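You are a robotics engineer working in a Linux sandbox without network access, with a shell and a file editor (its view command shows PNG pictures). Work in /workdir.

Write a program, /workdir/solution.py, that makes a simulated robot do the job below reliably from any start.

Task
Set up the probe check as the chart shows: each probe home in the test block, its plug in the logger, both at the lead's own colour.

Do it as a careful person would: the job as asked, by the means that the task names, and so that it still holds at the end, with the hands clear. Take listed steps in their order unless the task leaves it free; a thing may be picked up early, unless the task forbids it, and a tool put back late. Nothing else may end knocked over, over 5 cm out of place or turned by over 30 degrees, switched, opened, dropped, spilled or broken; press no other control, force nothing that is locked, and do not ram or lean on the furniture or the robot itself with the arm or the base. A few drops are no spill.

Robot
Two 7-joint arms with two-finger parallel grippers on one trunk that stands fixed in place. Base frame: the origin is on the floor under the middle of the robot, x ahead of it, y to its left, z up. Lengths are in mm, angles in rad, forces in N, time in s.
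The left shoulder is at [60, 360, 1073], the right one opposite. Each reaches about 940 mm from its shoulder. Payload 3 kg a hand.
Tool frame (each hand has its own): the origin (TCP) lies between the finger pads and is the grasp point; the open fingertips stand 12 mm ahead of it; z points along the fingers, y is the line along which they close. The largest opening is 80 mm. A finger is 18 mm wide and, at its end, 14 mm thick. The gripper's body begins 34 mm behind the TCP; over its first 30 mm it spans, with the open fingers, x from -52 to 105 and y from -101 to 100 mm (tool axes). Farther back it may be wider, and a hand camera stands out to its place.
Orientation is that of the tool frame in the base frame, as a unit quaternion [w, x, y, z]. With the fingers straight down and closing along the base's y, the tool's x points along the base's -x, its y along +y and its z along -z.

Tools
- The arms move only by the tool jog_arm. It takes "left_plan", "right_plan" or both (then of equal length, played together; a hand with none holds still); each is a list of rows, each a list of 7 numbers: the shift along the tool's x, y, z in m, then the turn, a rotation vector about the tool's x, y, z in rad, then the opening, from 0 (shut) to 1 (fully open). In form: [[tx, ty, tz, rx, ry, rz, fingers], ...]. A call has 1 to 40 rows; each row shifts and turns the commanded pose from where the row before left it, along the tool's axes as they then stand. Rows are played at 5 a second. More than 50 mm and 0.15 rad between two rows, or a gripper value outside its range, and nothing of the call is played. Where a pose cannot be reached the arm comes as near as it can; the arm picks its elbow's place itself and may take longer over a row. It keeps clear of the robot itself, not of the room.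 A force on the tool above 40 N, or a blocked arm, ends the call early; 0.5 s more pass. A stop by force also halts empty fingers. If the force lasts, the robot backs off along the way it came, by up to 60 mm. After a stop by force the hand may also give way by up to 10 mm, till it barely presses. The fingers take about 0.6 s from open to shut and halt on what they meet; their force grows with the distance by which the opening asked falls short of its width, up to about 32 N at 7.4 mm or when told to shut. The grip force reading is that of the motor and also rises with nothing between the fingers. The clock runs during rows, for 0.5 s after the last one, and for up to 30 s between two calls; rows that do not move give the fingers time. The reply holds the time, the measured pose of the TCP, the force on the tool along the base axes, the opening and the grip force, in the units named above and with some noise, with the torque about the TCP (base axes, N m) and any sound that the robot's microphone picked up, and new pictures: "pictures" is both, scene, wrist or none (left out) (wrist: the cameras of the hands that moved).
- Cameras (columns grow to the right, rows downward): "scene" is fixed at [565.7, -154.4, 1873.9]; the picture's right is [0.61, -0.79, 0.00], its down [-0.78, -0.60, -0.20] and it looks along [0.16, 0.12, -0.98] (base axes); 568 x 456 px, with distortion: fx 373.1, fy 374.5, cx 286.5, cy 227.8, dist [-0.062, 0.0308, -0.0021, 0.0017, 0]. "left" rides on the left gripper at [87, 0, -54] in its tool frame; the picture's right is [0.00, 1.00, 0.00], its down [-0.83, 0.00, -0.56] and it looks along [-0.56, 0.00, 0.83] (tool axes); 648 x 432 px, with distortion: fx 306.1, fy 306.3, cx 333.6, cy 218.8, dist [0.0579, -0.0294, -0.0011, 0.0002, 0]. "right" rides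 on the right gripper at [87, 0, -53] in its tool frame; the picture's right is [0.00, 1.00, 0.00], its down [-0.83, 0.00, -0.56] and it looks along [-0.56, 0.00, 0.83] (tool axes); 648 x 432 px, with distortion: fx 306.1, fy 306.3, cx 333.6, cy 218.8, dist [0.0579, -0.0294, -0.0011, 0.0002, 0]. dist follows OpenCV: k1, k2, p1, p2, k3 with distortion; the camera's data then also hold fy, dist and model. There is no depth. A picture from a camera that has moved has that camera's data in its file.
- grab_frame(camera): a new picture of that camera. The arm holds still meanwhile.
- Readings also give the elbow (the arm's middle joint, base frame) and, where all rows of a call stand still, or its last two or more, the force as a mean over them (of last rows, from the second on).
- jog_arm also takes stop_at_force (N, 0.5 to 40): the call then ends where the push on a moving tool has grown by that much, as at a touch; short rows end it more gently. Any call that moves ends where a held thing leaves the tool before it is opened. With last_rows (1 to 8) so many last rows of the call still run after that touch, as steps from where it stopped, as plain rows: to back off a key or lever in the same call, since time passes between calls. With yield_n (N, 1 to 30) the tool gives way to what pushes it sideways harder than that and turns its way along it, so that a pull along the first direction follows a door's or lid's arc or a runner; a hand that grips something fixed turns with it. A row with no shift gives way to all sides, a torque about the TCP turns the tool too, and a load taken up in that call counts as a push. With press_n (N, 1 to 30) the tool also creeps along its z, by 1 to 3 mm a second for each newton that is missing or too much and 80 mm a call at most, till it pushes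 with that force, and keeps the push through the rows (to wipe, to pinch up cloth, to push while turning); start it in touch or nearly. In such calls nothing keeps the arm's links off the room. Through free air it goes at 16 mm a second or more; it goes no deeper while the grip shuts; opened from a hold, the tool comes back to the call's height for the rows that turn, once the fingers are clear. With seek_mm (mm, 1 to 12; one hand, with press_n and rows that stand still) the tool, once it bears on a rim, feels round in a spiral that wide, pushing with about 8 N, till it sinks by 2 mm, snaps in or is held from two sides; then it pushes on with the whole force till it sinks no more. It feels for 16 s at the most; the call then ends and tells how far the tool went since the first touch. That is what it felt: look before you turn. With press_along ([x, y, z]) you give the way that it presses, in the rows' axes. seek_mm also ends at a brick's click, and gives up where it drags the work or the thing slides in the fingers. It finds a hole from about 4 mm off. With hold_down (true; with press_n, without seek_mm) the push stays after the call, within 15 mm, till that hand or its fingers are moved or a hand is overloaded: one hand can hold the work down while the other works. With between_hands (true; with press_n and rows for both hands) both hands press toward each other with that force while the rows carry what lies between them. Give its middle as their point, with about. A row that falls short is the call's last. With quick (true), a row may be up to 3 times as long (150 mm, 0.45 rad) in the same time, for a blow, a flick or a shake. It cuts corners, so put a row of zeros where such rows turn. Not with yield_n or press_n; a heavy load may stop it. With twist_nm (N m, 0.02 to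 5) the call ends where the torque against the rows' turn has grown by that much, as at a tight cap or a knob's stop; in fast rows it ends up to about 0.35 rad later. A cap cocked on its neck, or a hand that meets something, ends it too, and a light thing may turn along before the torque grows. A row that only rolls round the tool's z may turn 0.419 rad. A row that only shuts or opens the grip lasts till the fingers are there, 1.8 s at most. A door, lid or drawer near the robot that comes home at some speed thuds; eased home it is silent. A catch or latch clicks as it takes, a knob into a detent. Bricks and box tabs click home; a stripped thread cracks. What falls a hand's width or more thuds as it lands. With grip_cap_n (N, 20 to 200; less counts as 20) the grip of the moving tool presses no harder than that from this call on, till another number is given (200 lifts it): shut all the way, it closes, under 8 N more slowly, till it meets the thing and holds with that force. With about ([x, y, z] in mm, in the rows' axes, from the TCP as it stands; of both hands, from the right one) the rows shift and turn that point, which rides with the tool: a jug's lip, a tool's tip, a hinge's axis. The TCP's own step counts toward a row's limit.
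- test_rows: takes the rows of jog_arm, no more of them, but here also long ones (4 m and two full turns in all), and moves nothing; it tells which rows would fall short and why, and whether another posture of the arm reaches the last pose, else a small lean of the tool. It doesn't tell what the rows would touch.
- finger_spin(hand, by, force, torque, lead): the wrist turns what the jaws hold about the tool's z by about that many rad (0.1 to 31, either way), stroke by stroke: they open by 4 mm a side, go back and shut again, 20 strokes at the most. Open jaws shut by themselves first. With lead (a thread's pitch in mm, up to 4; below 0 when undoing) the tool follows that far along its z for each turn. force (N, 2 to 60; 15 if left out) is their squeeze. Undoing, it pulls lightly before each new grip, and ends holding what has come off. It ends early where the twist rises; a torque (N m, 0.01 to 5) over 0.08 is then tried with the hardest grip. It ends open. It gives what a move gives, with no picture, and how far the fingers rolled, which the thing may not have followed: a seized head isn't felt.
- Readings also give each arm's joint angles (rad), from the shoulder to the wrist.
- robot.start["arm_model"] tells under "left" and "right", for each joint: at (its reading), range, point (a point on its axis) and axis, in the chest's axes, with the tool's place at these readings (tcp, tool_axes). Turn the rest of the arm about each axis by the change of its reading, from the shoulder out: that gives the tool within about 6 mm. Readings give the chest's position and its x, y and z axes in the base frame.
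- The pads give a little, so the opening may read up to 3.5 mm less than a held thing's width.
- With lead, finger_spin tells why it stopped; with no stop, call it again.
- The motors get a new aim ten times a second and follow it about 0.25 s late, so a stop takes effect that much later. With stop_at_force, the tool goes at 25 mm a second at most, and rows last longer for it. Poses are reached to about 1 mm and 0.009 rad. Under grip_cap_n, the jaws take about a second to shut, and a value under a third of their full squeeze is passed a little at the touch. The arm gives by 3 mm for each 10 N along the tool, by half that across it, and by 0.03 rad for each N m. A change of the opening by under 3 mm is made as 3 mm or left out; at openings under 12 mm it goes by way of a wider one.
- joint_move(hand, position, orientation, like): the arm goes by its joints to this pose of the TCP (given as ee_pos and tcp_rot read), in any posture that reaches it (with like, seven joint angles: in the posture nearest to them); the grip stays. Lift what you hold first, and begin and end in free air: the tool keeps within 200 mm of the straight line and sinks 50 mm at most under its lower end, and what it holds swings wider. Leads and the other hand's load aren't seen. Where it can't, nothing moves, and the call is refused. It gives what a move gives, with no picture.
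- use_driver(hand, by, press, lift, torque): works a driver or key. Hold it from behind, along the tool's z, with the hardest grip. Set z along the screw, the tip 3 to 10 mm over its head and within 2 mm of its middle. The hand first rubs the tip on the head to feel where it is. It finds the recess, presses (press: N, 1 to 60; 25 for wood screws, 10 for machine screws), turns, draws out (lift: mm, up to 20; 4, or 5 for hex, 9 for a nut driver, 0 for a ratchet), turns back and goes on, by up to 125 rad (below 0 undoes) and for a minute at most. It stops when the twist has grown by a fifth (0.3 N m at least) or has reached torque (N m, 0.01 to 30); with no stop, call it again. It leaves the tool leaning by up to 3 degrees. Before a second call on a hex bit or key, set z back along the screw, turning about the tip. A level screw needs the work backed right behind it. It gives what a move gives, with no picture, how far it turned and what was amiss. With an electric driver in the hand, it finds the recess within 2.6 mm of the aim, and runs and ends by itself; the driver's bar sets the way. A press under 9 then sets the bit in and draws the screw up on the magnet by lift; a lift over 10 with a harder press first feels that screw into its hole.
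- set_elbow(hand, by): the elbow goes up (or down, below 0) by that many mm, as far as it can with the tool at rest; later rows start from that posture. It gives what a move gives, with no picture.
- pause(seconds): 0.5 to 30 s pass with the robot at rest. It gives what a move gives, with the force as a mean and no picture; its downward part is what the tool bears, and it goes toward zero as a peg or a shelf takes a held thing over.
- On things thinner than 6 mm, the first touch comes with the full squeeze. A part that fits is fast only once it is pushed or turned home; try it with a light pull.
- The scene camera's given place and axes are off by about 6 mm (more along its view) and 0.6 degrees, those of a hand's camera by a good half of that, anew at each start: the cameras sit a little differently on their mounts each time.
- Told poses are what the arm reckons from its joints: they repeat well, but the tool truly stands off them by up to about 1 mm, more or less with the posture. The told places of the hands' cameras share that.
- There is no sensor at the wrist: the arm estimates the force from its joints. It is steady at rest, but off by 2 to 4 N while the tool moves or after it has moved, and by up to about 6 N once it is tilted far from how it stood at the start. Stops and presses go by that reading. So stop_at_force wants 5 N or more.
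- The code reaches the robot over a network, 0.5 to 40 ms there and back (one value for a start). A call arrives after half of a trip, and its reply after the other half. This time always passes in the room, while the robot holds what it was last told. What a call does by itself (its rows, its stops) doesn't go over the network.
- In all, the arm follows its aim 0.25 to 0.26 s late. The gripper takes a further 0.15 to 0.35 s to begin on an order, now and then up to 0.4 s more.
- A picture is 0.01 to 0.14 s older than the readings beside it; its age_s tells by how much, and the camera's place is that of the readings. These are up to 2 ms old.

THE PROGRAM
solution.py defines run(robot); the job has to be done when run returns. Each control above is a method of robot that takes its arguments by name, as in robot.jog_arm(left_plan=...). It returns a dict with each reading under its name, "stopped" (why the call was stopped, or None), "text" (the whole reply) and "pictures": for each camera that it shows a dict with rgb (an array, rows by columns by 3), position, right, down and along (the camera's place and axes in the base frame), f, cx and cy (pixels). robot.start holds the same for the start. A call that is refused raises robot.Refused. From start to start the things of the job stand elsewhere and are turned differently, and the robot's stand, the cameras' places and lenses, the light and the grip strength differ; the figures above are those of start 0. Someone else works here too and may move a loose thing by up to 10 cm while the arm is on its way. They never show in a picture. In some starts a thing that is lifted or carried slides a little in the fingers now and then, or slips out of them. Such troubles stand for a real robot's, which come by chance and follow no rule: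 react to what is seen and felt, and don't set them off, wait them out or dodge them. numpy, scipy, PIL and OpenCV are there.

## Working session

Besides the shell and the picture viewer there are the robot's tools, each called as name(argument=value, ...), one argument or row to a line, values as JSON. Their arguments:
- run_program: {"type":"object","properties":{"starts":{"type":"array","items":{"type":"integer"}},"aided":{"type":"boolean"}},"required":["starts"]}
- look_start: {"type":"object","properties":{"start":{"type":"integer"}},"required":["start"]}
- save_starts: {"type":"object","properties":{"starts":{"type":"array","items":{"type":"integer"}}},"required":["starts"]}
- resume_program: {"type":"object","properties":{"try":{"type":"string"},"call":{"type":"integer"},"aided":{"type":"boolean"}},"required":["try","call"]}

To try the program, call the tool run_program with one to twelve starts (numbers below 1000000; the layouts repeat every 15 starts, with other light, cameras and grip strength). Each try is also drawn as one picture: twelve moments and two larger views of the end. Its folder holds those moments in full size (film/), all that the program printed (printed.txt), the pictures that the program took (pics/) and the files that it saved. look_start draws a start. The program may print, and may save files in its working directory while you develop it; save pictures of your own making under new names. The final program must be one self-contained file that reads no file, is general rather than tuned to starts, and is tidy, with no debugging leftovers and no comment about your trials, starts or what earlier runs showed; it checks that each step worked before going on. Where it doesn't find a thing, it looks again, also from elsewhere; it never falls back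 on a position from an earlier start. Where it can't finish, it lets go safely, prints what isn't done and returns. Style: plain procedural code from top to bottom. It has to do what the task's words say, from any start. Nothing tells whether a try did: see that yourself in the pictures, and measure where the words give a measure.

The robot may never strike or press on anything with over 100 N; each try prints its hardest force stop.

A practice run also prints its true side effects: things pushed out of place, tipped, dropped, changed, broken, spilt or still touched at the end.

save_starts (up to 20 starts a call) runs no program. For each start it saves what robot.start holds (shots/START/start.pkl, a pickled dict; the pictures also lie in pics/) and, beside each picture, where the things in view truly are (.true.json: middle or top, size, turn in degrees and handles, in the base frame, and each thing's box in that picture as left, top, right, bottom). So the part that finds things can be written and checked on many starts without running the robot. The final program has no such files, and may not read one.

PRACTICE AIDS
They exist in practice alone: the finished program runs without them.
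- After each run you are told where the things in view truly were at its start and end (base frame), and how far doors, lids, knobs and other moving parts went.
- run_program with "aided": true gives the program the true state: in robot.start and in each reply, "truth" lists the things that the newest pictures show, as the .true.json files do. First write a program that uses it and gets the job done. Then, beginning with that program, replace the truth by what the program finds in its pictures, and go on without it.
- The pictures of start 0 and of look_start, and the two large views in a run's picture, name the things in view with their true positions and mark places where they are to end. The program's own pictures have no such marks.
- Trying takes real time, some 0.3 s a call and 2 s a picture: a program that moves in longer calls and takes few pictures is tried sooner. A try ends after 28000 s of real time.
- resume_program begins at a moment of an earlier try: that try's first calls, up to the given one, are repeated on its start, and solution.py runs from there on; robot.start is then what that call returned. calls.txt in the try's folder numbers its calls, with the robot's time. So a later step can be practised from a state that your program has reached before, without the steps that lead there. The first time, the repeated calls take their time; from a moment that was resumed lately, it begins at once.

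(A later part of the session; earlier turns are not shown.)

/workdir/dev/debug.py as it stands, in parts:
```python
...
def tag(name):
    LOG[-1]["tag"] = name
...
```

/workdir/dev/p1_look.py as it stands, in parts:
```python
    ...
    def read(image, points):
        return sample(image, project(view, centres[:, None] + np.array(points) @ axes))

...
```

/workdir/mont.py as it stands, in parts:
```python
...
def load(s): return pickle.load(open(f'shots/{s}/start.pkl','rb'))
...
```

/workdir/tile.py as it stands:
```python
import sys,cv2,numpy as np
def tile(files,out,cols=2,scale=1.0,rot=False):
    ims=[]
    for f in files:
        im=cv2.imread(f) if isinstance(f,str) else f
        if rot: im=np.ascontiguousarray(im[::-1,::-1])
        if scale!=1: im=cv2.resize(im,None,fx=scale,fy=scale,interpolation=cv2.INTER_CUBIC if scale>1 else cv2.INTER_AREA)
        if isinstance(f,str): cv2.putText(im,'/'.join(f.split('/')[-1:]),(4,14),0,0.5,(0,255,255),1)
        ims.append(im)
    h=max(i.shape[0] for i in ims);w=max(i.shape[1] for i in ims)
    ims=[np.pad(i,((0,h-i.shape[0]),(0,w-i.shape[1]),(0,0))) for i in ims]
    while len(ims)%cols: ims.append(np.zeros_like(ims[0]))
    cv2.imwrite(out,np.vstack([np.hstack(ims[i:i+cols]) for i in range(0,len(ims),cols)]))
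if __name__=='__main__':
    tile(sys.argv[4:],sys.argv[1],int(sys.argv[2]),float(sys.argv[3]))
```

```bash
cd /workdir && ls runs/011_start1 runs/011_start8 | head -40; cut -c1-230 runs/011_start1/notes.txt | sed -n 25,135p
```

```text
runs/011_start1:
calls.txt
film
film.png
log.pkl
notes.txt
pics
printed.txt
solution.py
state.pkl

runs/011_start8:
calls.txt
film
film.png
log.pkl
notes.txt
pics
printed.txt
solution.py
state.pkl
[21] wall [1100. 1100. 1100. 1100. 1100. 1100. 1100. 1100. 1100. 1100. 1100. 1100. 1100. 1100. 1100. 1100. 1100. 1100. 1100.  982.  972.  960.  948.  940.  940. 1100. 1100. 1100. 1100. 1100.]
[21] ===== probe orange
[21] plan left 4.0 shift 1.0 slant -30 [56. 12.  0.] open 37 depth 7.5 room 27 spare 40 True
[21] plan right 0.0 shift 1.0 slant 0 [86. 12.  0.] open 25 depth 7.5 room 19 spare 256 True
[22]     r 70.0 [ 557.7 -134.6  836.6] [86.  11.6 -0.3] err [ 0.4 -0.4 -1.2] F [0.8, -0.8, -1.1] o 30.0 
[22] hover [ 559.06 -113.75  747.3     1.49    0.  ] 1.519173264503479
[22] plan left 5.7 shift 1.0 slant -30 [55. 12.  0.] open 32 depth 7.5 room 27 spare 42 True
[22] plan right 0.0 shift 1.0 slant 0 [85. 12.  0.] open 25 depth 7.5 room 19 spare 255 True
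[23]     r 72.8 [ 558.6 -119.   776.2] [85.4 11.9 -0. ] err [-0.1 -0.1  0.1] F [-0.2, 0.5, -1.5] o 25.0 
[24]     r 74.5 [ 558.9 -114.5  754.8] [85.5 12.3  0.4] err [-0.1 -0.2  0.2] F [-0.2, -2.1, -1.2] o 25.0 
[25]     r 76.2 [ 558.9 -114.5  754.7] [85.5 12.3  0.4] err  F [-0.2, -1.8, -1.0] o 12.5 
[26]     r 78.3 [ 558.7 -118.6  813.6] [85.4 11.9 -0.1] err [ 0.  -0.2 -0.6] F [1.3, -1.4, -0.9] o 12.5 
[27]     r 81.9 [ 567.  -112.   850.2] [ 0.6 12.2  0.1] err [-0.5  0.3  0.2] F [0.4, -0.7, -2.5] o 12.5 
[28]     r 83.4 [ 580.6 -112.2  813.9] [ 0.  12.2  0. ] err [ 0.2  0.1 -0.1] F [-1.5, -1.4, -1.1] o 12.5 
[28] row (array([-0.15, -0.15,  0.14,  0.  ]), 213)
[29]     r 85.9 [ 600.1 -112.8  769.8] [-0.1 12.7 -0.2] err [-0.2 -0.3  0.6] F [-0.6, 1.4, -4.1] o 12.5 
[29] row (array([-0.17,  0.03,  0.37,  0.  ]), 86)
[30]     r 87.7 [ 604.8 -112.4  769.6] [-0.3 12.5  0.3] err [0.6 0.1 0.1] F [0.1, 0.6, -1.2] o 12.5 
[31]     r 89.4 [ 612.3 -112.5  769.3] [ 0.2 12.  -0.1] err [-0.4 -0.  -0.2] F [0.2, 0.1, -0.4] o 12.5 
[32]     r 93.0 [ 646.8 -112.4  769.4] [ 0.2 11.9 -0.1] err [-2.  -0.  -0.1] F [-6.1, -1.1, 0.3] o 12.5 
[33]     r 94.1 [ 648.2 -112.2  769.1] [ 0.2 11.9 -0.1] err [-0.1  0.2 -0.3] F [-6.5, -0.6, 0.2] o 12.5 
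[34]     r 95.2 [ 649.6 -112.2  768.9] [ 0.2 11.9 -0.1] err [-0.1 -0.  -0.2] F [-5.8, -2.1, 0.8] o 12.5 heard: snap
[35]     r 96.3 [ 649.6 -112.2  768.9] [ 0.2 11.9 -0.1] err  F [-5.9, -2.2, 0.7] o 12.5 
[36]     r 98.8 [ 649.6 -112.2  768.9] [ 0.2 12.  -0.1] err  F [0.2, -1.2, -0.8] o 18.5 
[37]     r 100.1 [ 640.9 -111.9  817.4] [ 0.2 12.  -0.1] err [ 1.6  0.2 -0.4] F [-0.3, 0.2, -0.2] o 18.5 
[37] ===== plug orange
[38]     r 102.4 [ 606.6 -127.9  940.7] [ 0.1 -9.9  0.1] err [ 0.4 -1.3  0.7] F [0.6, 0.6, -1.1] o 80.0 
[38] plan left 0.8 shift -2.5 slant 0 [31. 12.  0.] open 23 depth 8.4 room 13 spare 86 True
[38] plan right 0.0 shift -2.5 slant 0 [31. 12.  0.] open 23 depth 8.4 room 13 spare 243 True
[39]     r 105.8 [ 579.6 -131.7  837.8] [31.  11.9  0. ] err [-0.6  0.4  0. ] F [1.3, -0.7, -0.5] o 30.0 
[39] hover [ 600.8  -119.78  746.4     0.54    0.  ] 1.5839712619781494
[39] plan left 4.6 shift -2.5 slant -15 [16. 12.  0.] open 28 depth 8.4 room 16 spare 95 True
[39] plan right 3.8 shift -5.0 slant 0 [31. 12.  0.] open 23 depth 8.4 room 13 spare 244 True
[40]     r 108.6 [ 590.7 -125.1  775.6] [31.  11.9  0. ] err [-0.4  0.5 -0.5] F [0.9, -0.3, -1.6] o 23.0 
[41]     r 110.4 [ 595.2 -123.4  756.3] [30.5 11.9  0.1] err [ 0.2 -0.2  1.7] F [0.0, -0.9, 3.4] o 22.8 
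[42]     r 112.1 [ 594.6 -122.   758.3] [30.7 12.2  0.1] err  F [-4.0, 1.5, 5.5] o 12.0 
[43]     r 114.2 [ 591.9 -126.8  810.7] [31.1 12.   0.1] err [ 0.4 -1.4 -3.5] F [0.8, -0.7, -1.8] o 11.8 
[44]     r 116.7 [ 559.6 -112.3  920. ] [-1.2 11.9 -0.2] err [0.3 0.2 0. ] F [1.0, 0.3, -0.7] o 11.8 
[45]     r 119.0 [ 689.6 -121.   876.9] [-1.1 12.1 -0.1] err [ 0.5 -0.2  0.5] F [0.0, 0.5, -1.0] o 11.8 
[45] row (array([-0.22, -0.05,  0.  ,  0.  ]), 213)
[46]     r 121.5 [ 708.6 -121.4  831.3] [-1.2 12.6  0.2] err [-0.3 -0.1 -0.1] F [0.2, -0.6, -1.2] o 11.8 
[46] row (array([ 0.64,  0.42, -0.06, -0.  ]), 106)
[47]     r 123.2 [ 713.9 -120.8  831.6] [-1.3 12.2 -0.1] err [0.4 0.1 0.2] F [-0.6, 2.1, -0.9] o 11.8 
[48]     r 125.1 [ 721.3 -120.9  831.2] [-1.3 12.1 -0.1] err [-0.7  0.2 -0.2] F [-0.9, -1.4, -1.1] o 11.8 
[49]     r 126.8 [ 732.4 -120.4  831.4] [-1.1 12.1 -0.1] err [0.1 0.9 0. ] F [-3.7, -0.9, 0.6] o 11.8 
[50]     r 127.9 [ 734.  -121.   831.6] [-1.1 12.1 -0.1] err [ 0.1 -0.6  0.2] F [-2.9, 1.1, -0.2] o 11.8 
[51]     r 129.1 [ 734.8 -121.2  831.9] [-1.1 12.1 -0.1] err [-0.7 -0.2  0.3] F [-3.1, 0.8, -0.5] o 11.8 
[52]     r 130.2 [ 736.9 -121.1  831.8] [-1.1 12.1 -0.2] err [ 0.6  0.1 -0.1] F [-3.3, 0.2, -1.8] o 11.8 
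[53]     r 131.3 [ 736.9 -121.   831.8] [-1.1 12.1 -0.1] err  F [-3.2, 0.1, -1.8] o 11.8 
[54]     r 133.0 [ 736.9 -121.   831.8] [-1.1 12.1 -0.1] err  F [-1.7, 0.5, -1.6] o 17.8 
[55]     r 134.3 [ 726.9 -121.   880. ] [-1.1 12.1 -0.1] err [ 0.4 -0.3 -0.7] F [0.8, -0.5, -0.2] o 17.8 
[56]     r 136.6 [639.1  -0.5 963.4] [ 0.2 -9.9  0.1] err [-0.  -0.1  1.3] F [0.0, -0.2, -1.3] o 79.8 
[56] ===== probe green
[56] plan left 0.3 shift 1.0 slant 0 [-79.  12.   0.] open 25 depth 7.5 room 27 spare 290 True
[56] plan right 5.9 shift 1.0 slant 30 [-49.   6.   4.] open 37 depth 8.9 room 31 spare 22 True
[57]     r 140.3 [ 387.8 -449.6 1028.9] [-0.1  0.1  0.1] err [-2.2  0.4 -1.1] F [2.0, 0.4, -0.4] o 79.8 
[58]     l 144.0 [559.9 264.2 838.1] [-78.5  12.    0. ] err [0.1 0.7 0.3] F [-0.5, 0.2, -0.4] o 30.0 
[58] hover [563.95 243.2  747.3   -1.37   0.  ] 1.6620866060256958
[58] plan left 0.0 shift 1.0 slant 0 [-78.  12.   0.] open 25 depth 7.5 room 27 spare 289 True
[58] plan right 5.9 shift 1.0 slant 30 [-48.   6.   4.] open 37 depth 8.9 room 31 spare 23 True
[59]     l 147.7 [563.  247.1 776.3] [-78.5  12.    0. ] err [ 0.1 -1.1  0.2] F [-1.0, 0.8, -1.6] o 25.0 
[60]     l 149.4 [563.5 244.5 754.6] [-78.   12.    0.1] err [-0.3  0.8 -0. ] F [-2.1, 0.6, -0.4] o 25.0 
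[61]     l 151.0 [563.5 244.5 754.6] [-78.   12.    0.1] err  F [-2.1, 0.6, -0.4] o 12.5 
[62]     l 153.1 [562.9 247.6 813.5] [-78.   12.    0.1] err [-0.1 -0.2 -0.7] F [-1.2, 0.7, -0.6] o 12.5 
[63]     l 156.3 [566.7  47.2 850.9] [-0.5 11.8  0. ] err [ 0.3 -0.3  0.9] F [-1.1, 1.2, -0.2] o 12.5 
[64]     l 157.9 [578.3  47.6 814.5] [ 0.6 11.9 -0.3] err [-1.   0.1  0.1] F [-0.5, 1.8, -0.9] o 12.5 
[64] row (array([ 0.53,  0.63, -0.15, -0.  ]), 233)
[65]     l 160.3 [599.7  48.4 768.5] [-0.  12.2  0.1] err [-0.2  0.1 -0.8] F [-0.9, 1.0, -1.0] o 12.5 
[65] row (array([-0.07,  0.  ,  0.33, -0.  ]), 149)
[66]     l 162.0 [603.3  48.9 770.2] [-0.  12.2  0.1] err [-0.6  0.5  0.6] F [-1.4, 0.6, -0.6] o 12.5 
[67]     l 163.9 [613.4  48.4 769.1] [ 0.  11.8 -0.1] err [ 1.   0.  -0.5] F [-0.9, 0.3, -0.9] o 12.5 
[68]     l 167.3 [646.7  48.2 769.2] [-0.6 11.9  0.4] err [-1.8 -0.1 -0.4] F [-8.0, 1.1, -2.0] o 12.5 
[69]     l 168.4 [648.3  48.3 769.2] [-0.6 11.9  0.4] err [0.1 0.1 0. ] F [-7.2, 0.4, -1.0] o 12.5 heard: snap
[70]     l 169.5 [648.4  48.3 769.2] [-0.6 11.9  0.4] err  F [-7.1, 0.4, -0.9] o 12.5 
[71]     l 171.6 [648.3  48.3 769.1] [-0.6 11.9  0.4] err  F [-1.4, 0.4, -0.7] o 18.5 
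[72]     l 172.9 [639.8  47.7 817.9] [-0.5 12.2  0. ] err [ 1.7 -0.4 -0.2] F [-0.9, 1.7, -0.4] o 18.5 
[72] ===== plug green
[73]     l 175.8 [613.4 261.5 940.9] [  0.3 -10.3   0. ] err [0.3 0.2 0.9] F [-1.1, 0.5, -0.3] o 80.0 
[73] plan left 0.0 shift -2.5 slant 0 [33. 12.  0.] open 23 depth 8.4 room 27 spare 203 True
[73] plan right 2.1 shift -2.5 slant 0 [33. 18.  0.] open 23 depth 9.2 room 17 spare 33 True
[74]     l 179.7 [593.5 235.7 837.6] [33.3 12.3  0. ] err [-0.5 -0.4 -0.2] F [-0.7, 0.6, 0.7] o 30.0 
[74] hover [614.26 250.18 746.4    0.56   0.  ] 1.6782920360565186
[74] plan left 0.0 shift -2.5 slant 0 [32. 12.  0.] open 23 depth 8.4 room 27 spare 207 True
[74] plan right 2.1 shift -2.5 slant 0 [32. 18.  0.] open 23 depth 9.2 room 17 spare 30 True
[75]     l 182.3 [607.3 245.6 776.3] [32.5 11.9 -0.2] err [0.5 0.1 0.2] F [-1.3, 1.7, 0.0] o 23.0 
[76]     l 184.0 [610.7 247.4 754.5] [32.5 11.9 -0.2] err [ 0.  -0.5 -0.1] F [-0.6, 1.2, -0.2] o 23.0 
[77]     l 185.7 [610.7 247.4 754.6] [32.4 11.9  0.2] err  F [-0.8, 0.8, 0.3] o 11.8 
[78]     l 187.9 [606.9 245.8 814.2] [32.  11.9 -0.2] err [-0.3  0.1  0. ] F [-0.6, 1.3, -1.1] o 11.8 
[79]     l 191.1 [560.1  48.2 919.2] [-0.8 12.1  0.1] err [ 0.4 -0.2 -0.8] F [0.4, 2.0, 0.4] o 11.8 
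[80]     l 193.4 [695.   39.1 872.3] [-1.4 11.9  0. ] err [ 0.2 -0.4 -0.4] F [0.1, 0.5, -0.4] o 11.8 
[80] row (array([-0.16, -0.04,  0.36, -0.  ]), 312)
[81]     l 195.9 [714.4  39.1 828.9] [-1.4 11.9  0. ] err [-0.3  0.   0.9] F [-1.3, -0.5, -0.2] o 11.8 
[81] row (array([-0.06,  0.2 ,  0.27, -0.  ]), 152)
[82]     l 197.6 [718.8  39.2 828. ] [-1.4 11.9  0. ] err [ 0.1 -0.1 -0.3] F [-0.9, 0.5, 0.7] o 11.8 
[83]     l 199.6 [727.4  38.3 828.2] [-1.5 12.1  0. ] err [ 0.2 -0.8 -0.1] F [-2.5, -0.5, -0.2] o 11.8 
[84]     l 201.3 [734.2  38.2 828.6] [-1.1 11.3 -0.2] err [-3.3 -0.6  0.3] F [-10.5, -0.4, 3.0] o 11.8 
[85]     l 202.4 [734.8  38.3 828.5] [-1.1 11.1 -0.2] err [-0.9  0.1 -0.1] F [-13.7, -0.9, 3.7] o 11.8 
[86]     l 203.5 [738.5  38.2 828.6] [-1.1 11.1 -0.2] err [ 2.2 -0.1  0.1] F [-8.6, -2.0, 1.7] o 11.8 heard: snap
[87]     l 204.7 [738.5  38.2 828.6] [-1.1 11.1 -0.2] err  F [-8.6, -1.9, 1.7] o 11.8 
[88]     l 207.1 [738.5  38.3 828.6] [-1.1 11.1 -0.2] err  F [-0.8, 0.7, -0.2] o 16.8 
[89]     l 208.5 [730.7  40.  876.6] [-1.2 11.5  0.1] err [ 1.9  1.4 -1.1] F [-1.2, 0.0, -1.0] o 16.8 
[90]     l 210.6 [639.6  -0.2 963.2] [ 0.  -9.8  0. ] err [ 0.  -0.5  0.9] F [-0.6, 0.7, -0.5] o 80.0 
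[90] ===== probe yellow
[90] plan left 19.0 shift 1.0 slant 15 [-71.  18.   0.] open 30 depth 8.3 room 17 spare 7 False
[90] plan right 0.3 shift 1.0 slant 0 [94. 12.  0.] open 25 depth 7.5 room 27 spare 207 True
[91]     l 215.7 [ 390.5  449.2 1029. ] [-0.1 -0.3 -0.1] err [ 0.5 -0.8 -1. ] F [-1.5, 0.7, 0.1] o 80.0 
[92]     r 219.8 [ 642.3 -268.6  838.4] [94.2 12.2 -0.1] err [0.3 0.5 0.6] F [-0.5, -0.6, -1.0] o 29.5 
[92] hover [ 641.03 -248.3   747.3     1.62    0.  ] 1.6082156896591187
[92] plan left 19.7 shift 1.0 slant 15 [-72.  18.   0.] open 25 depth 8.3 room 17 spare 8 False
[92] plan right 0.0 shift 1.0 slant 0 [93. 12.  0.] open 25 depth 7.5 room 27 spare 207 True
[93]     r 223.4 [ 641.5 -253.6  776.7] [92.7 12.1  0.3] err [ 0.2 -0.2  0.6] F [0.0, 0.2, -1.0] o 24.5 
```

```bash
cd /workdir && cat > dev/pushes.py <<'EOF'
import sys,re
lines=open(sys.argv[1]+'/notes.txt').read().split('\n')
import pickle
L=pickle.load(open(sys.argv[1]+'/log.pkl','rb'))
tags={l['call']:l.get('tag') for l in L}
on=False
for l in lines:
    m=re.match(r'\[(\d+)\]',l)
    if not m: continue
    c=int(m.group(1))
    if '=====' in l or 'hoist' in l or (' row ' in l and tags.get(c)=='near'): print(l[:150])
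    if tags.get(c)=='near': on=True;c0=c
    if tags.get(c) in('home','stuck'): on=False
    if on and c>c0+1 and ' F ' in l:
        print('   ',re.sub(r'\s+',' ',l)[:170].split(']',1)[1].split('[',1)[1].split(']')[0], l[l.index('err'):][:90])
EOF
python dev/pushes.py runs/011_start1 | sed -n 28,200p
```

```text
    613.9 15.2 769.2 err [ 0.3 -0.3  0.4] F [-1.3, -1.7, -1.3] o 12.5 
    647.5 15.7 768.8 err [-2.2  0.1 -0. ] F [-6.0, -0.1, -1.1] o 12.5 
    648.6 15.6 768.7 err [-0.4 -0.1 -0.1] F [-5.6, 0.6, 0.3] o 12.5 
    649.7 15.7 768.8 err [-0.4  0.1  0.1] F [-5.9, 1.5, -1.2] o 12.5 heard: snap
[110] ===== plug yellow
[119] row (array([-0.04, -0.1 ,  0.1 , -0.  ]), 180)
    725.8 6.3 827.6 err [-0.9 -0.2 -0. ] F [-0.6, 0.1, -1.0] o 11.8 stopped in row 6 (right hand): the force o
[125] ===== probe purple
[131] hoist
[137] row (array([ 0.44, -0.03,  0.02,  0.  ]), 102)
    613.3 -80. 769.9 err [-0.5  0.2 -0.1] F [-0.3, -0.1, -1.8] o 12.5 
    648.4 -80.6 769.8 err [-1.5 -0.6 -0.2] F [-5.9, 0.7, -0.2] o 12.5 heard: snap
[143] ===== plug purple
[152] row (array([ 0.74,  0.1 , -0.02, -0.01]), 112)
    724.4 -89.2 827.7 err [-0.8 -0.5 -1. ] F [-3.1, -1.0, -1.0] o 11.8 
    732.2 -90.1 828.  err [-3.2 -1.1 -0.7] F [-12.8, -1.0, -0.9] o 11.8 
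    733.6 -90.3 828.1 err [-0.1 -0.2  0.1] F [-11.7, -1.5, -0.6] o 11.8 
    734.5 -91.1 828.3 err [-0.6 -0.8  0.2] F [-14.5, -1.3, 0.1] o 11.8 
    736.5 -91.4 828.7 err [ 0.5 -0.3  0.4] F [-12.2, -1.5, -0.2] o 11.8 
[162] ===== probe brown
[168] hoist
[174] row (array([-0.08, -0.33,  0.08,  0.  ]), 103)
    614.1 -48.9 770.3 err [ 0.6 -0.2  0.5] F [-0.5, 0.3, -2.1] o 12.5 
    647.9 -48.1 769.8 err [-1.7  0.5 -0. ] F [-6.5, 0.0, 0.8] o 12.5 
    648.4 -48.2 769.8 err [-1.  -0.1  0. ] F [-8.4, -0.3, 2.1] o 12.5 
    648.9 -48.3 769.8 err [-1.  -0.1  0. ] F [-12.6, -0.4, 2.5] o 12.5 
    649.1 -48.2 769.8 err [-1.3  0.1  0. ] F [-15.1, -1.7, 3.5] o 12.5 
[183] ===== plug brown
[192] row (array([ 0.55, -0.18,  0.06,  0.  ]), 122)
    729.2 -60.3 827.5 err [-0.7  0.2 -0.1] F [-1.0, -1.8, 0.0] o 11.8 
    736.7 -60.1 827.9 err [-3.5  0.4  0.3] F [-14.2, -3.5, 0.8] o 11.8 
    739.8 -60.1 827.5 err [ 1.6 -0.  -0.4] F [-6.3, -0.6, -0.7] o 11.8 heard: snap
[200] ===== probe red
[209] row (array([-0.59,  0.19,  0.3 ,  0.  ]), 86)
    613.5 111.8 769.6 err [-0.3 -0.3  0. ] F [-0.8, 0.4, -0.6] o 12.5 
    647.7 111.9 769.3 err [-2.2 -0.2 -0.3] F [-7.1, 0.5, 0.0] o 12.5 
    648. 111.9 769.4 err [-1.2  0.   0.1] F [-11.1, 0.2, 2.0] o 12.5 
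    648.8 111.7 769.3 err [-0.7 -0.2 -0.1] F [-12.9, 1.1, 2.8] o 12.5 
    650.1 111.6 769.4 err [-0.2 -0.1  0.1] F [-13.7, 1.1, 2.7] o 12.5 
[218] ===== plug red
[227] row (array([ 0.95, -0.45, -0.12, -0.  ]), 79)
    729.9 99.5 828.7 err [-0.2  0.   0.5] F [-4.4, 2.1, 1.8] o 11.8 
    738.9 99.9 828.9 err [-1.5  0.4  0.7] F [-9.1, 2.6, 2.4] o 11.8 heard: snap
[234] ===== probe blue
[240] hoist
[246] row (array([ 1.39, -0.71, -0.1 , -0.01]), 71)
    613. 80.4 767.7 err [-1.7  0.5 -1.5] F [-4.7, -0.4, -2.3] o 12.5 
    650.5 80.6 769.6 err [-0.3  0.9  0.4] F [-8.5, 0.6, 0.1] o 12.5 
    651.6 80.6 769.6 err [-0.4  0.   0. ] F [-9.8, -1.0, -0.9] o 12.5 
    653.6 80.3 769.9 err [ 0.5 -0.3  0.3] F [-7.7, -0.6, -1.1] o 12.5 heard: snap
[254] ===== plug blue
[263] row (array([ 0.27, -0.45, -0.36,  0.01]), 95)
    732.6 67.2 829.5 err [ 0.3 -0.   0.3] F [-1.3, -2.7, -1.1] o 12.0 
    739.2 67.7 829.7 err [-3.4  0.4  0.5] F [-10.8, -3.7, 2.0] o 12.0 
    739.7 67.9 829.6 err [-1.   0.2 -0.1] F [-16.2, -6.1, 5.3] o 12.0 
    740.3 68.2 829.4 err [-0.9  0.3 -0.2] F [-16.7, -4.8, 4.8] o 12.0 
    742.1 68.3 829.  err [ 0.3  0.1 -0.4] F [-14.5, -3.5, 4.3] o 12.0 
[273] ===== probe white
[279] hoist
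[285] row (array([-0.1 , -0.16,  0.17, -0.  ]), 94)
    614.6 -14.6 772.7 err [-1.  -0.1 -0.6] F [-2.9, 0.7, -1.2] o 12.2 
    650.1 -15.6 772.7 err [-1.6 -0.5 -0.6] F [-7.7, 1.8, -0.5] o 12.2 
    651.7 -15.5 772.4 err [ 0.1  0.1 -0.3] F [-7.6, -0.3, -0.5] o 12.2 
    653.3 -15.6 772.5 err [ 0.1 -0.1  0.1] F [-6.8, -0.7, -1.3] o 12.2 heard: snap
[293] ===== plug white
[302]     l 705.9 [697.2 -26.6 861.4] [ 0.1 12.2  0.1] err [-19.9   0.6  33.2] F [-0.7, 1.3, 0.8] o 12.0 left hand out of reach, approached as far as 
[302] row (array([-0.1 , -0.08,  0.07, -0.  ]), 243)
    721.6 -10.8 836.4 err [-7.9 16.5  8.1] F [-1.0, 0.7, 0.1] o 12.0 
    722.3 -11.3 835.4 err [-17.5  16.1   7.1] F [-0.1, 1.2, 0.3] o 12.0 left hand out of reach, approached as fa
    724.3 -10. 835.2 err [ 0.5  1.3 -0.2] F [-0.6, 0.8, 0.0] o 12.0 
    724.2 -10. 835.1 err [-1.6  0.  -0.1] F [-0.6, 0.7, 0.0] o 12.0 
    726. -7.5 835.4 err [0.3 2.5 0.3] F [-1.0, 0.7, -0.2] o 12.0 
```

```bash
cd /workdir && python dev/pushes.py runs/011_start8 | head -90
```

```text
[21] ===== probe orange
[29] row (array([-0.41, -0.32, -0.03, -0.01]), 72)
     624.6 -129.5 768.5 err [-0.2  0.1 -0.6] F [0.1, -1.1, -1.0] o 12.5 
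     658.7 -129.1 768.9 err [-2.2  0.1 -0.2] F [-5.6, -1.9, -2.6] o 12.5 
     659.8 -129.1 768.9 err [-0.4 -0.   0. ] F [-5.3, -1.3, -1.4] o 12.5 
     661.3 -129.1 769.  err [ 0.  -0.   0.1] F [-5.9, 0.8, -1.8] o 12.5 
     662.7 -129. 768.8 err [-0.1  0.1 -0.2] F [-5.9, -1.7, -0.5] o 12.5 
[38] ===== plug orange
[47] row (array([-0.22,  0.05, -0.16, -0.  ]), 91)
    741.5 -98. 828.5 err [ 0.3 -0.1 -0.4] F [-1.9, -0.5, -1.2] o 11.8 
    748.3 -97.7 828.8 err [-3.2  0.1 -0.1] F [-11.3, -0.5, -0.6] o 11.8 
    750.1 -97.9 828.6 err [ 0.3 -0.2 -0.2] F [-12.7, -2.2, 0.1] o 11.8 
    751.5 -98.1 828.6 err [-0.1 -0.2  0. ] F [-15.2, -2.8, 2.6] o 11.8 
    753.3 -98.2 828.7 err [ 0.3 -0.1  0.1] F [-10.5, -2.6, 0.4] o 11.8 
[57] ===== probe green
[66] row (array([-0.4 ,  0.2 ,  0.25, -0.  ]), 112)
    624.7 29.8 770.5 err [ 0.3 -0.7  0.1] F [1.1, -4.3, -2.1] o 12.5 
    657.6 30.3 769.5 err [-2.9 -0.9 -0.9] F [-5.8, -2.8, 0.2] o 12.5 
    659.2 30.4 769.5 err [0.1 0.1 0. ] F [-5.6, -2.3, -0.3] o 12.5 
    661.1 30.4 769.5 err [ 0.4 -0.   0. ] F [-4.3, -2.7, -0.2] o 12.5 heard: snap
[74] ===== plug green
[83] row (array([ 0.23,  0.05,  0.3 , -0.  ]), 147)
    741. 60.2 829.  err [-0.9 -0.8 -0.9] F [-2.8, -1.0, -3.2] o 11.8 
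    748.9 60.3 829.3 err [-3.3 -0.9 -0.6] F [-10.2, 0.0, -1.4] o 11.8 
    750. 60. 829.6 err [-0.4 -0.3  0.3] F [-11.7, 2.5, 1.1] o 11.8 
    752.1 60.2 831.3 err [0.6 0.2 1.7] F [-15.3, 2.7, 2.9] o 11.8 
    753.9 60.3 828.7 err [ 0.3  0.1 -2.6] F [-11.1, -1.2, -0.9] o 11.8 heard: snap
[93] ===== probe purple
[98] hoist
[104] row (array([ 0.43, -0.34,  0.07,  0.01]), 90)
    628.3 -97.7 769.4 err [-0.  -0.6 -0.6] F [-1.0, -0.7, -1.7] o 12.5 
    660.3 -98.6 769.8 err [-4.1 -2.2 -0.2] F [-7.1, -5.0, -1.3] o 12.5 
    660.8 -99. 770.2 err [-1.  -0.4  0.4] F [-9.1, -4.4, -1.5] o 12.5 
    662.7 -99.1 769.8 err [ 0.4 -0.1 -0.4] F [-9.4, -6.9, -1.5] o 12.5 
    663.9 -98.7 769.9 err [-0.3  0.4  0.1] F [-10.1, -6.2, -0.8] o 12.5 
[113] ===== plug purple
[122] row (array([ 0.66,  0.04, -0.16, -0.  ]), 106)
    743. -67.2 829.7 err [-0.4 -0.4 -0. ] F [-2.6, -2.4, 0.2] o 11.8 
    751.4 -67.9 828.9 err [-2.3 -1.2 -0.8] F [-10.0, 1.0, 0.6] o 11.8 
    752.3 -68.1 828.8 err [-0.6 -0.2 -0.1] F [-11.8, 0.9, -0.2] o 11.8 
    754.9 -68.2 829.1 err [ 1.1 -0.1  0.3] F [-8.0, -2.6, 0.8] o 11.8 
    755.7 -68.4 829.  err [-0.7 -0.2 -0.1] F [-6.9, -3.7, 0.4] o 11.8 
[132] ===== probe yellow
[141] row (array([ 0.24, -1.09,  0.21,  0.01]), 107)
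    635.1 -5.7 769.1 err [ 0.2  0.  -0.6] F [-2.7, 0.1, -1.2] o 12.5 
    668. -2.8 769.1 err [-2.9  0.2 -0.6] F [-7.7, -1.4, 0.3] o 12.5 
    670. -2.7 769.2 err [ 0.5 -0.   0.1] F [-7.7, -0.8, -0.7] o 12.5 
    671.2 -2.5 769.2 err [-0.3  0.1  0. ] F [-6.6, -2.7, 0.1] o 12.5 heard: snap
[149] ===== plug yellow
[158] row (array([ 0.08,  0.52,  0.21, -0.  ]), 148)
    741.5 27.6 828.7 err [-0.8 -0.4 -0.3] F [-2.7, -1.0, -2.1] o 11.8 stopped in row 7 (right hand): the force 
[164] ===== probe red
[173] row (array([ 0.13,  0.01,  0.25, -0.  ]), 82)
    627.7 91.4 770.6 err [-1.2 -0.1  0. ] F [-2.1, -0.2, -0.9] o 12.5 
    663. 95. 769.3 err [-1.9  1.  -1.3] F [-10.6, 3.8, -0.7] o 12.5 
    664. 95.1 769.3 err [-0.5 -0.   0. ] F [-11.7, 5.8, -0.2] o 12.8 
    665.1 95.7 769.3 err [-0.4  0.5  0. ] F [-11.8, 6.2, 0.4] o 12.8 
    667.1 96.1 769.5 err [0.5 0.3 0.2] F [-11.3, 3.2, 2.9] o 12.8 
[182] ===== plug red
[191] row (array([ 0.38, -0.52, -0.04, -0.  ]), 100)
    741.3 123.4 828.8 err [-0.5 -0.5 -0.3] F [0.4, 1.4, 0.5] o 11.8 
    751.1 123.9 828.4 err [-1.  -0.2 -0.7] F [-3.1, -1.4, -1.8] o 11.8 
    752. 123.7 828.5 err [-0.6 -0.2  0.1] F [-7.9, -1.3, -1.7] o 11.8 
    752.7 123.8 828.5 err [-0.8  0.1  0. ] F [-11.0, -0.2, -0.3] o 11.8 
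    753.3 123.8 828.6 err [-0.9 -0.   0.1] F [-13.0, 0.6, -0.1] o 11.8 
[201] ===== probe brown
[207] hoist
[213] row None
    646.2 -63.7 769.4 err [ 0.3  0.1 -0.4] F [-2.0, 1.2, -0.8] o 12.5 
    678.8 -63. 769.  err [-3.2  0.1 -0.8] F [-12.3, 1.1, 2.6] o 12.5 
    679.8 -62.9 769.4 err [-0.5  0.1  0.4] F [-13.3, -0.8, 2.9] o 12.5 
    680.8 -62.8 769.3 err [-0.5  0.1 -0.1] F [-14.1, -2.6, 2.9] o 12.5 
    682.6 -62.9 769.4 err [ 0.3 -0.1  0.1] F [-14.0, -3.6, 5.6] o 12.5 
[222] ===== plug brown
[231] row (array([ 0.25, -0.03,  0.17, -0.  ]), 111)
    743.3 -36.2 827.5 err [-1.  -0.1 -0.6] F [-3.4, -0.7, -1.4] o 12.2 
    751.6 -35.6 828.9 err [-3.   0.3  0.8] F [-14.7, -3.5, -1.1] o 12.2 
    752.4 -35.8 829.4 err [-0.7 -0.2  0.5] F [-18.7, -4.5, 2.0] o 12.2 
    755.2 -35.8 827.5 err [ 1.3 -0.  -1.9] F [-11.9, 0.0, -2.1] o 11.8 heard: snap
[240] ===== probe blue
[245] hoist
[251] row None
    646. 64.8 770.3 err [ 0.4  0.4 -0.5] F [-1.2, -1.5, -0.4] o 12.5 
    679.4 65.9 770.7 err [-2.3  0.7 -0.1] F [-5.6, -1.2, 0.2] o 12.5 
    680.8 65.6 770.7 err [-0.1 -0.3  0. ] F [-6.5, -1.1, 1.5] o 12.5 
    681.6 65.7 770.8 err [-0.7  0.1  0.1] F [-6.4, -2.0, 1.3] o 12.5 
    683.6 65.9 770.8 err [0.5 0.2 0. ] F [-6.5, -1.2, 0.6] o 12.5 
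[260] ===== plug blue
[269] row (array([ 0.5 , -0.26, -0.01,  0.01]), 84)
    740.2 91.5 828.4 err [-0.1 -0.1 -0. ] F [-4.0, -1.3, -0.7] o 11.8 
```

```bash
cd /workdir && cat > dev/view.py <<'EOF'
import sys,pickle,cv2,numpy as np
sys.path.insert(0,'/workdir')
from tile import tile
# view.py run cols scale filter...   filter: tag[:kind[:colour]] or call number
L=pickle.load(open(sys.argv[1]+'/log.pkl','rb'))
ims=[]
for l in L:
    job=l['job'] or ('','')
    ok=False
    for f in sys.argv[4:]:
        if f.isdigit(): ok|=l['call']==int(f)
        else:
            p=(f.split(':')+['',''])[:3]
            ok|=(l.get('tag') in p[0].split(',')) and (not p[1] or job[0]==p[1]) and (not p[2] or job[1] in p[2].split(','))
    if ok:
        im=np.ascontiguousarray(np.asarray(l['pic']['rgb'])[:,:,::-1]).copy()
        cv2.putText(im,f"{l['call']} {l.get('tag')} {job[0]} {job[1]} {l['hand']}",(4,20),0,0.7,(0,255,255),2)
        ims.append(im)
print(len(ims))
tile(ims,'/workdir/pics/a.png',int(sys.argv[2]),float(sys.argv[3]))
EOF
python dev/view.py runs/011_start1 2 1 near,stuck:probe:brown,red
```

```text
4
```

View /workdir/pics/a.png

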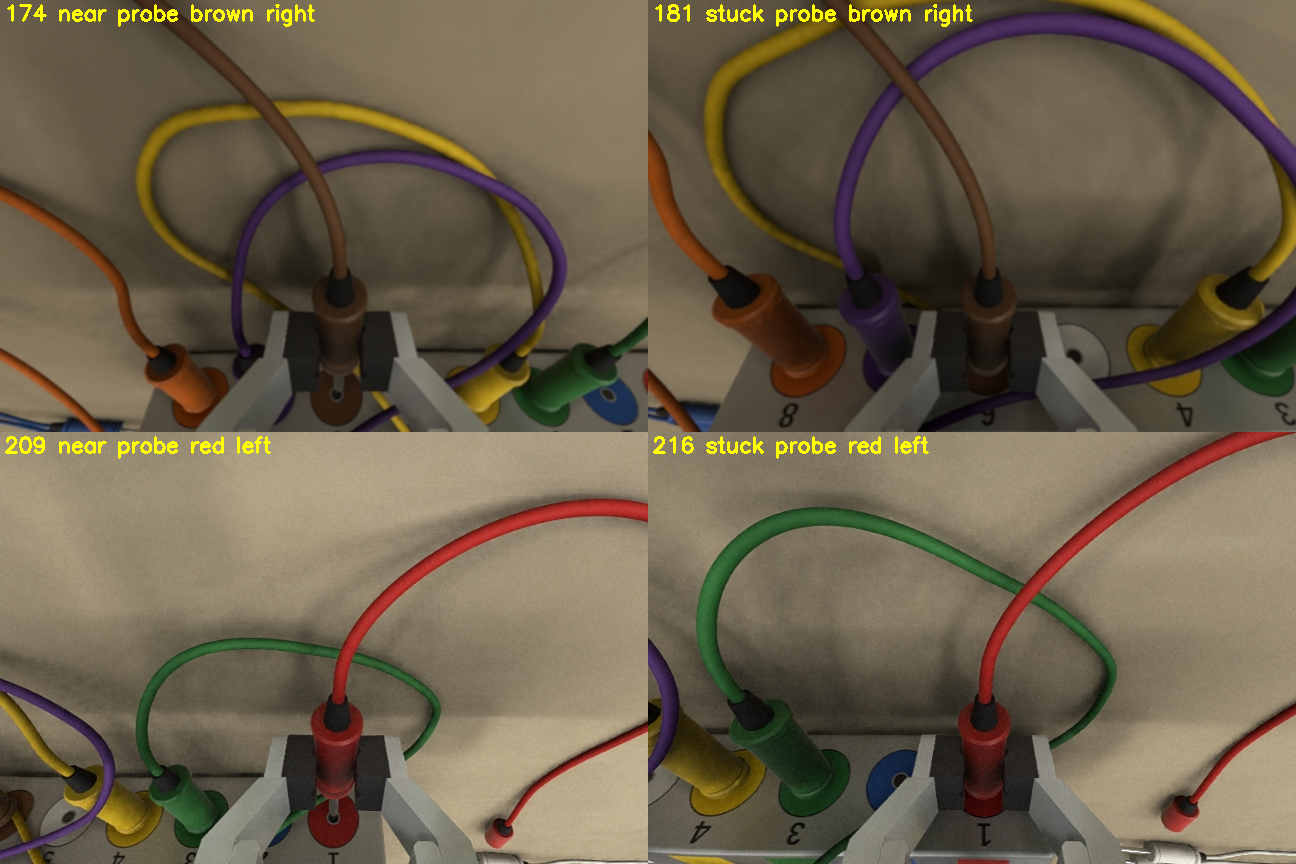

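```bash
cd /workdir && python dev/view.py runs/011_start1 3 0.75 after
```

```text
8
```

View /workdir/runs/011_start8/film.png

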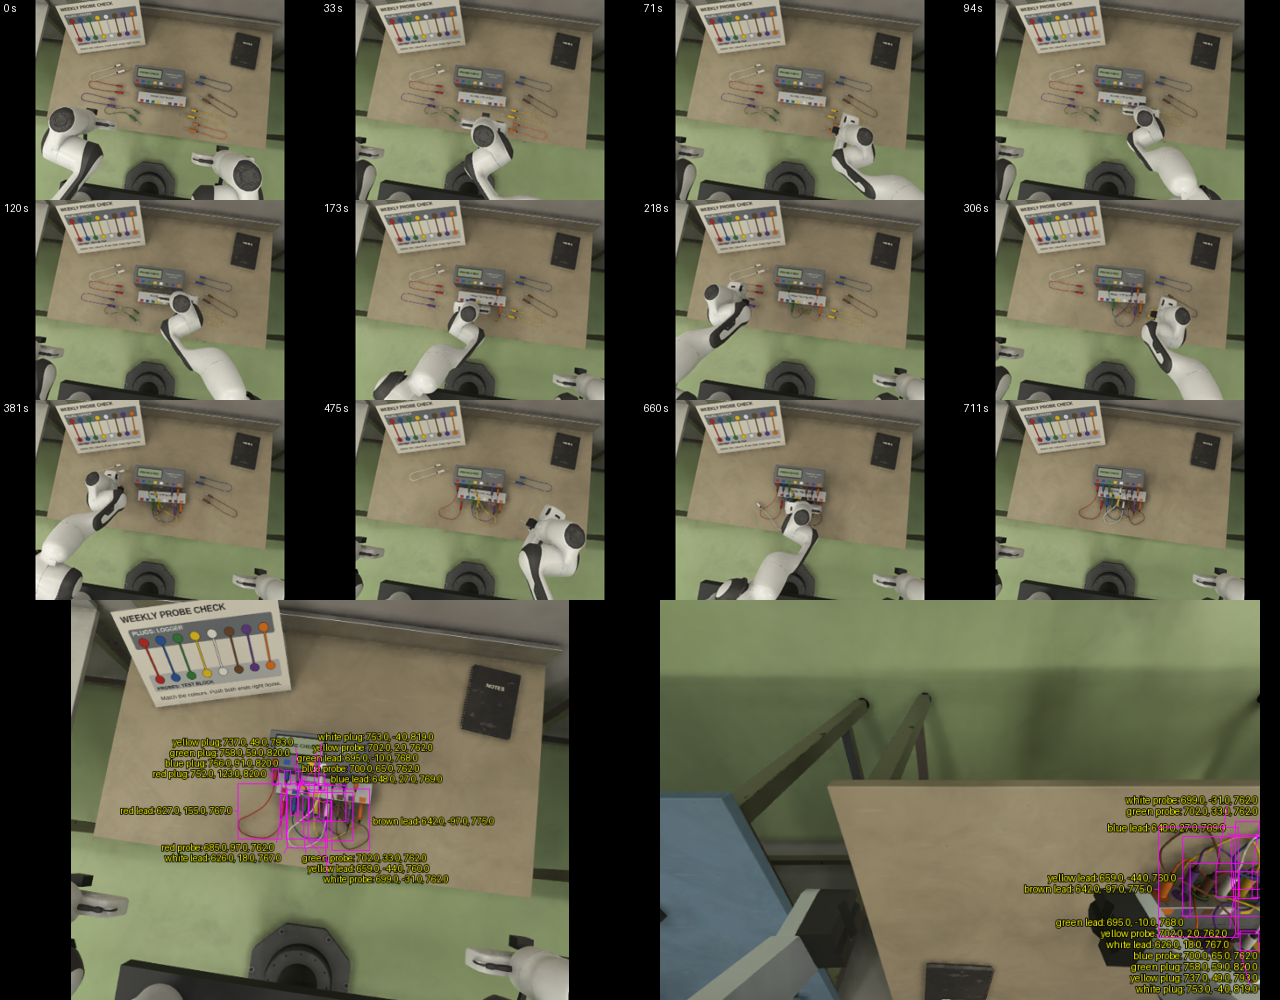

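View /workdir/pics/a.png

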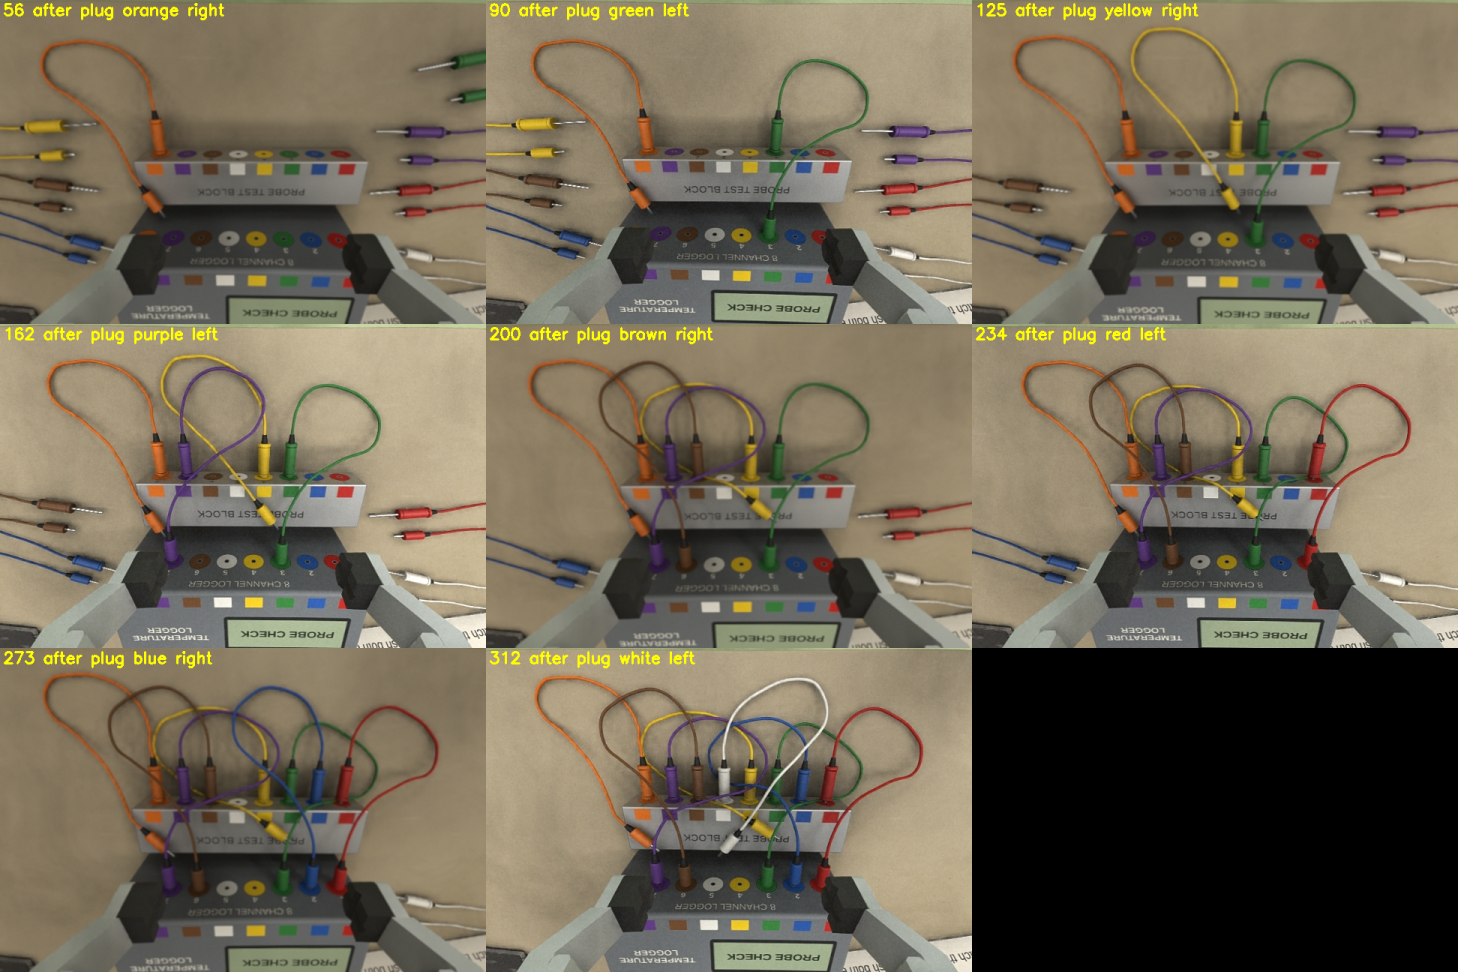

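```bash
cd /workdir && cat > dev/units.py <<'EOF'
import sys,pickle,numpy as np
L=pickle.load(open(sys.argv[1]+'/log.pkl','rb'))
if len(sys.argv)>2:
    t=L[0]['truth']; print(type(t)); print(t if not isinstance(t,dict) else list(t.items())[:3])
EOF
python dev/units.py runs/011_start1 x | cut -c1-2500
```

```text
<class 'list'>
[{'name': 'red lead', 'centre': [738.0, 347.0, 743.0], 'corners': [[728.0, 257.0, 747.0], [766.0, 261.0, 746.0], [746.0, 424.0, 742.0], [718.0, 418.0, 742.0]], 'top_z': 747.0}, {'name': 'red probe', 'centre': [732.0, 214.0, 747.0], 'size': [15.0, 15.0, 92.0], 'yaw': 5.0, 'tilt': 90, 'foot_top_z': [739.0, 756.0]}, {'name': 'red plug', 'centre': [768.0, 238.0, 746.0], 'size': [13.0, 13.0, 51.0], 'yaw': 5.0, 'tilt': 90, 'foot_top_z': [740.0, 753.0]}, {'name': 'blue lead', 'centre': [797.0, -369.0, 743.0], 'corners': [[785.0, -442.0, 742.0], [849.0, -295.0, 746.0], [813.0, -281.0, 747.0], [757.0, -431.0, 742.0]], 'top_z': 748.0}, {'name': 'blue probe', 'centre': [830.0, -240.0, 747.0], 'size': [15.0, 15.0, 92.0], 'yaw': 158.0, 'tilt': 90, 'foot_top_z': [739.0, 756.0]}, {'name': 'blue plug', 'centre': [858.0, -273.0, 746.0], 'size': [13.0, 13.0, 51.0], 'yaw': -22.0, 'tilt': 90, 'foot_top_z': [740.0, 753.0]}, {'name': 'green lead', 'centre': [562.0, 364.0, 743.0], 'corners': [[558.0, 274.0, 747.0], [599.0, 282.0, 746.0], [564.0, 437.0, 742.0], [530.0, 428.0, 742.0]], 'top_z': 748.0}, {'name': 'green probe', 'centre': [567.0, 230.0, 747.0], 'size': [15.0, 15.0, 92.0], 'yaw': -169.0, 'tilt': 90, 'foot_top_z': [739.0, 756.0]}, {'name': 'green plug', 'centre': [604.0, 259.0, 746.0], 'size': [13.0, 13.0, 51.0], 'yaw': 11.0, 'tilt': 90, 'foot_top_z': [740.0, 753.0]}, {'name': 'yellow lead', 'centre': [664.0, -366.0, 743.0], 'corners': [[650.0, -437.0, 742.0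], [681.0, -441.0, 742.0], [681.0, -277.0, 746.0], [643.0, -279.0, 747.0]], 'top_z': 748.0}, {'name': 'yellow probe', 'centre': [640.0, -235.0, 747.0], 'size': [15.0, 15.0, 92.0], 'yaw': -176.0, 'tilt': 90, 'foot_top_z': [739.0, 756.0]}, {'name': 'yellow plug', 'centre': [679.0, -253.0, 746.0], 'size': [13.0, 13.0, 51.0], 'yaw': 4.0, 'tilt': 90, 'foot_top_z': [740.0, 753.0]}, {'name': 'white lead', 'centre': [895.0, 375.0, 743.0], 'corners': [[899.0, 284.0, 746.0], [922.0, 444.0, 742.0], [889.0, 447.0, 742.0], [857.0, 294.0, 747.0]], 'top_z': 748.0}, {'name': 'white probe', 'centre': [846.0, 252.0, 747.0], 'size': [15.0, 15.0, 92.0], 'yaw': 165.0, 'tilt': 90, 'foot_top_z': [739.0, 756.0]}, {'name': 'white plug', 'centre': [893.0, 261.0, 746.0], 'size': [13.0, 13.0, 51.0], 'yaw': -15.0, 'tilt': 90, 'foot_top_z': [739.0, 754.0]}, {'name': 'brown lead', 'centre': [723.0, -389.0, 743.0], 'corners': [[727.0, -466.0, 742.0], [755.0, -305.0, 746.0], [718.0, -299.0, 747.0], [700.0, -464.0, 742.0]], 'top_z': 748.0}]
```

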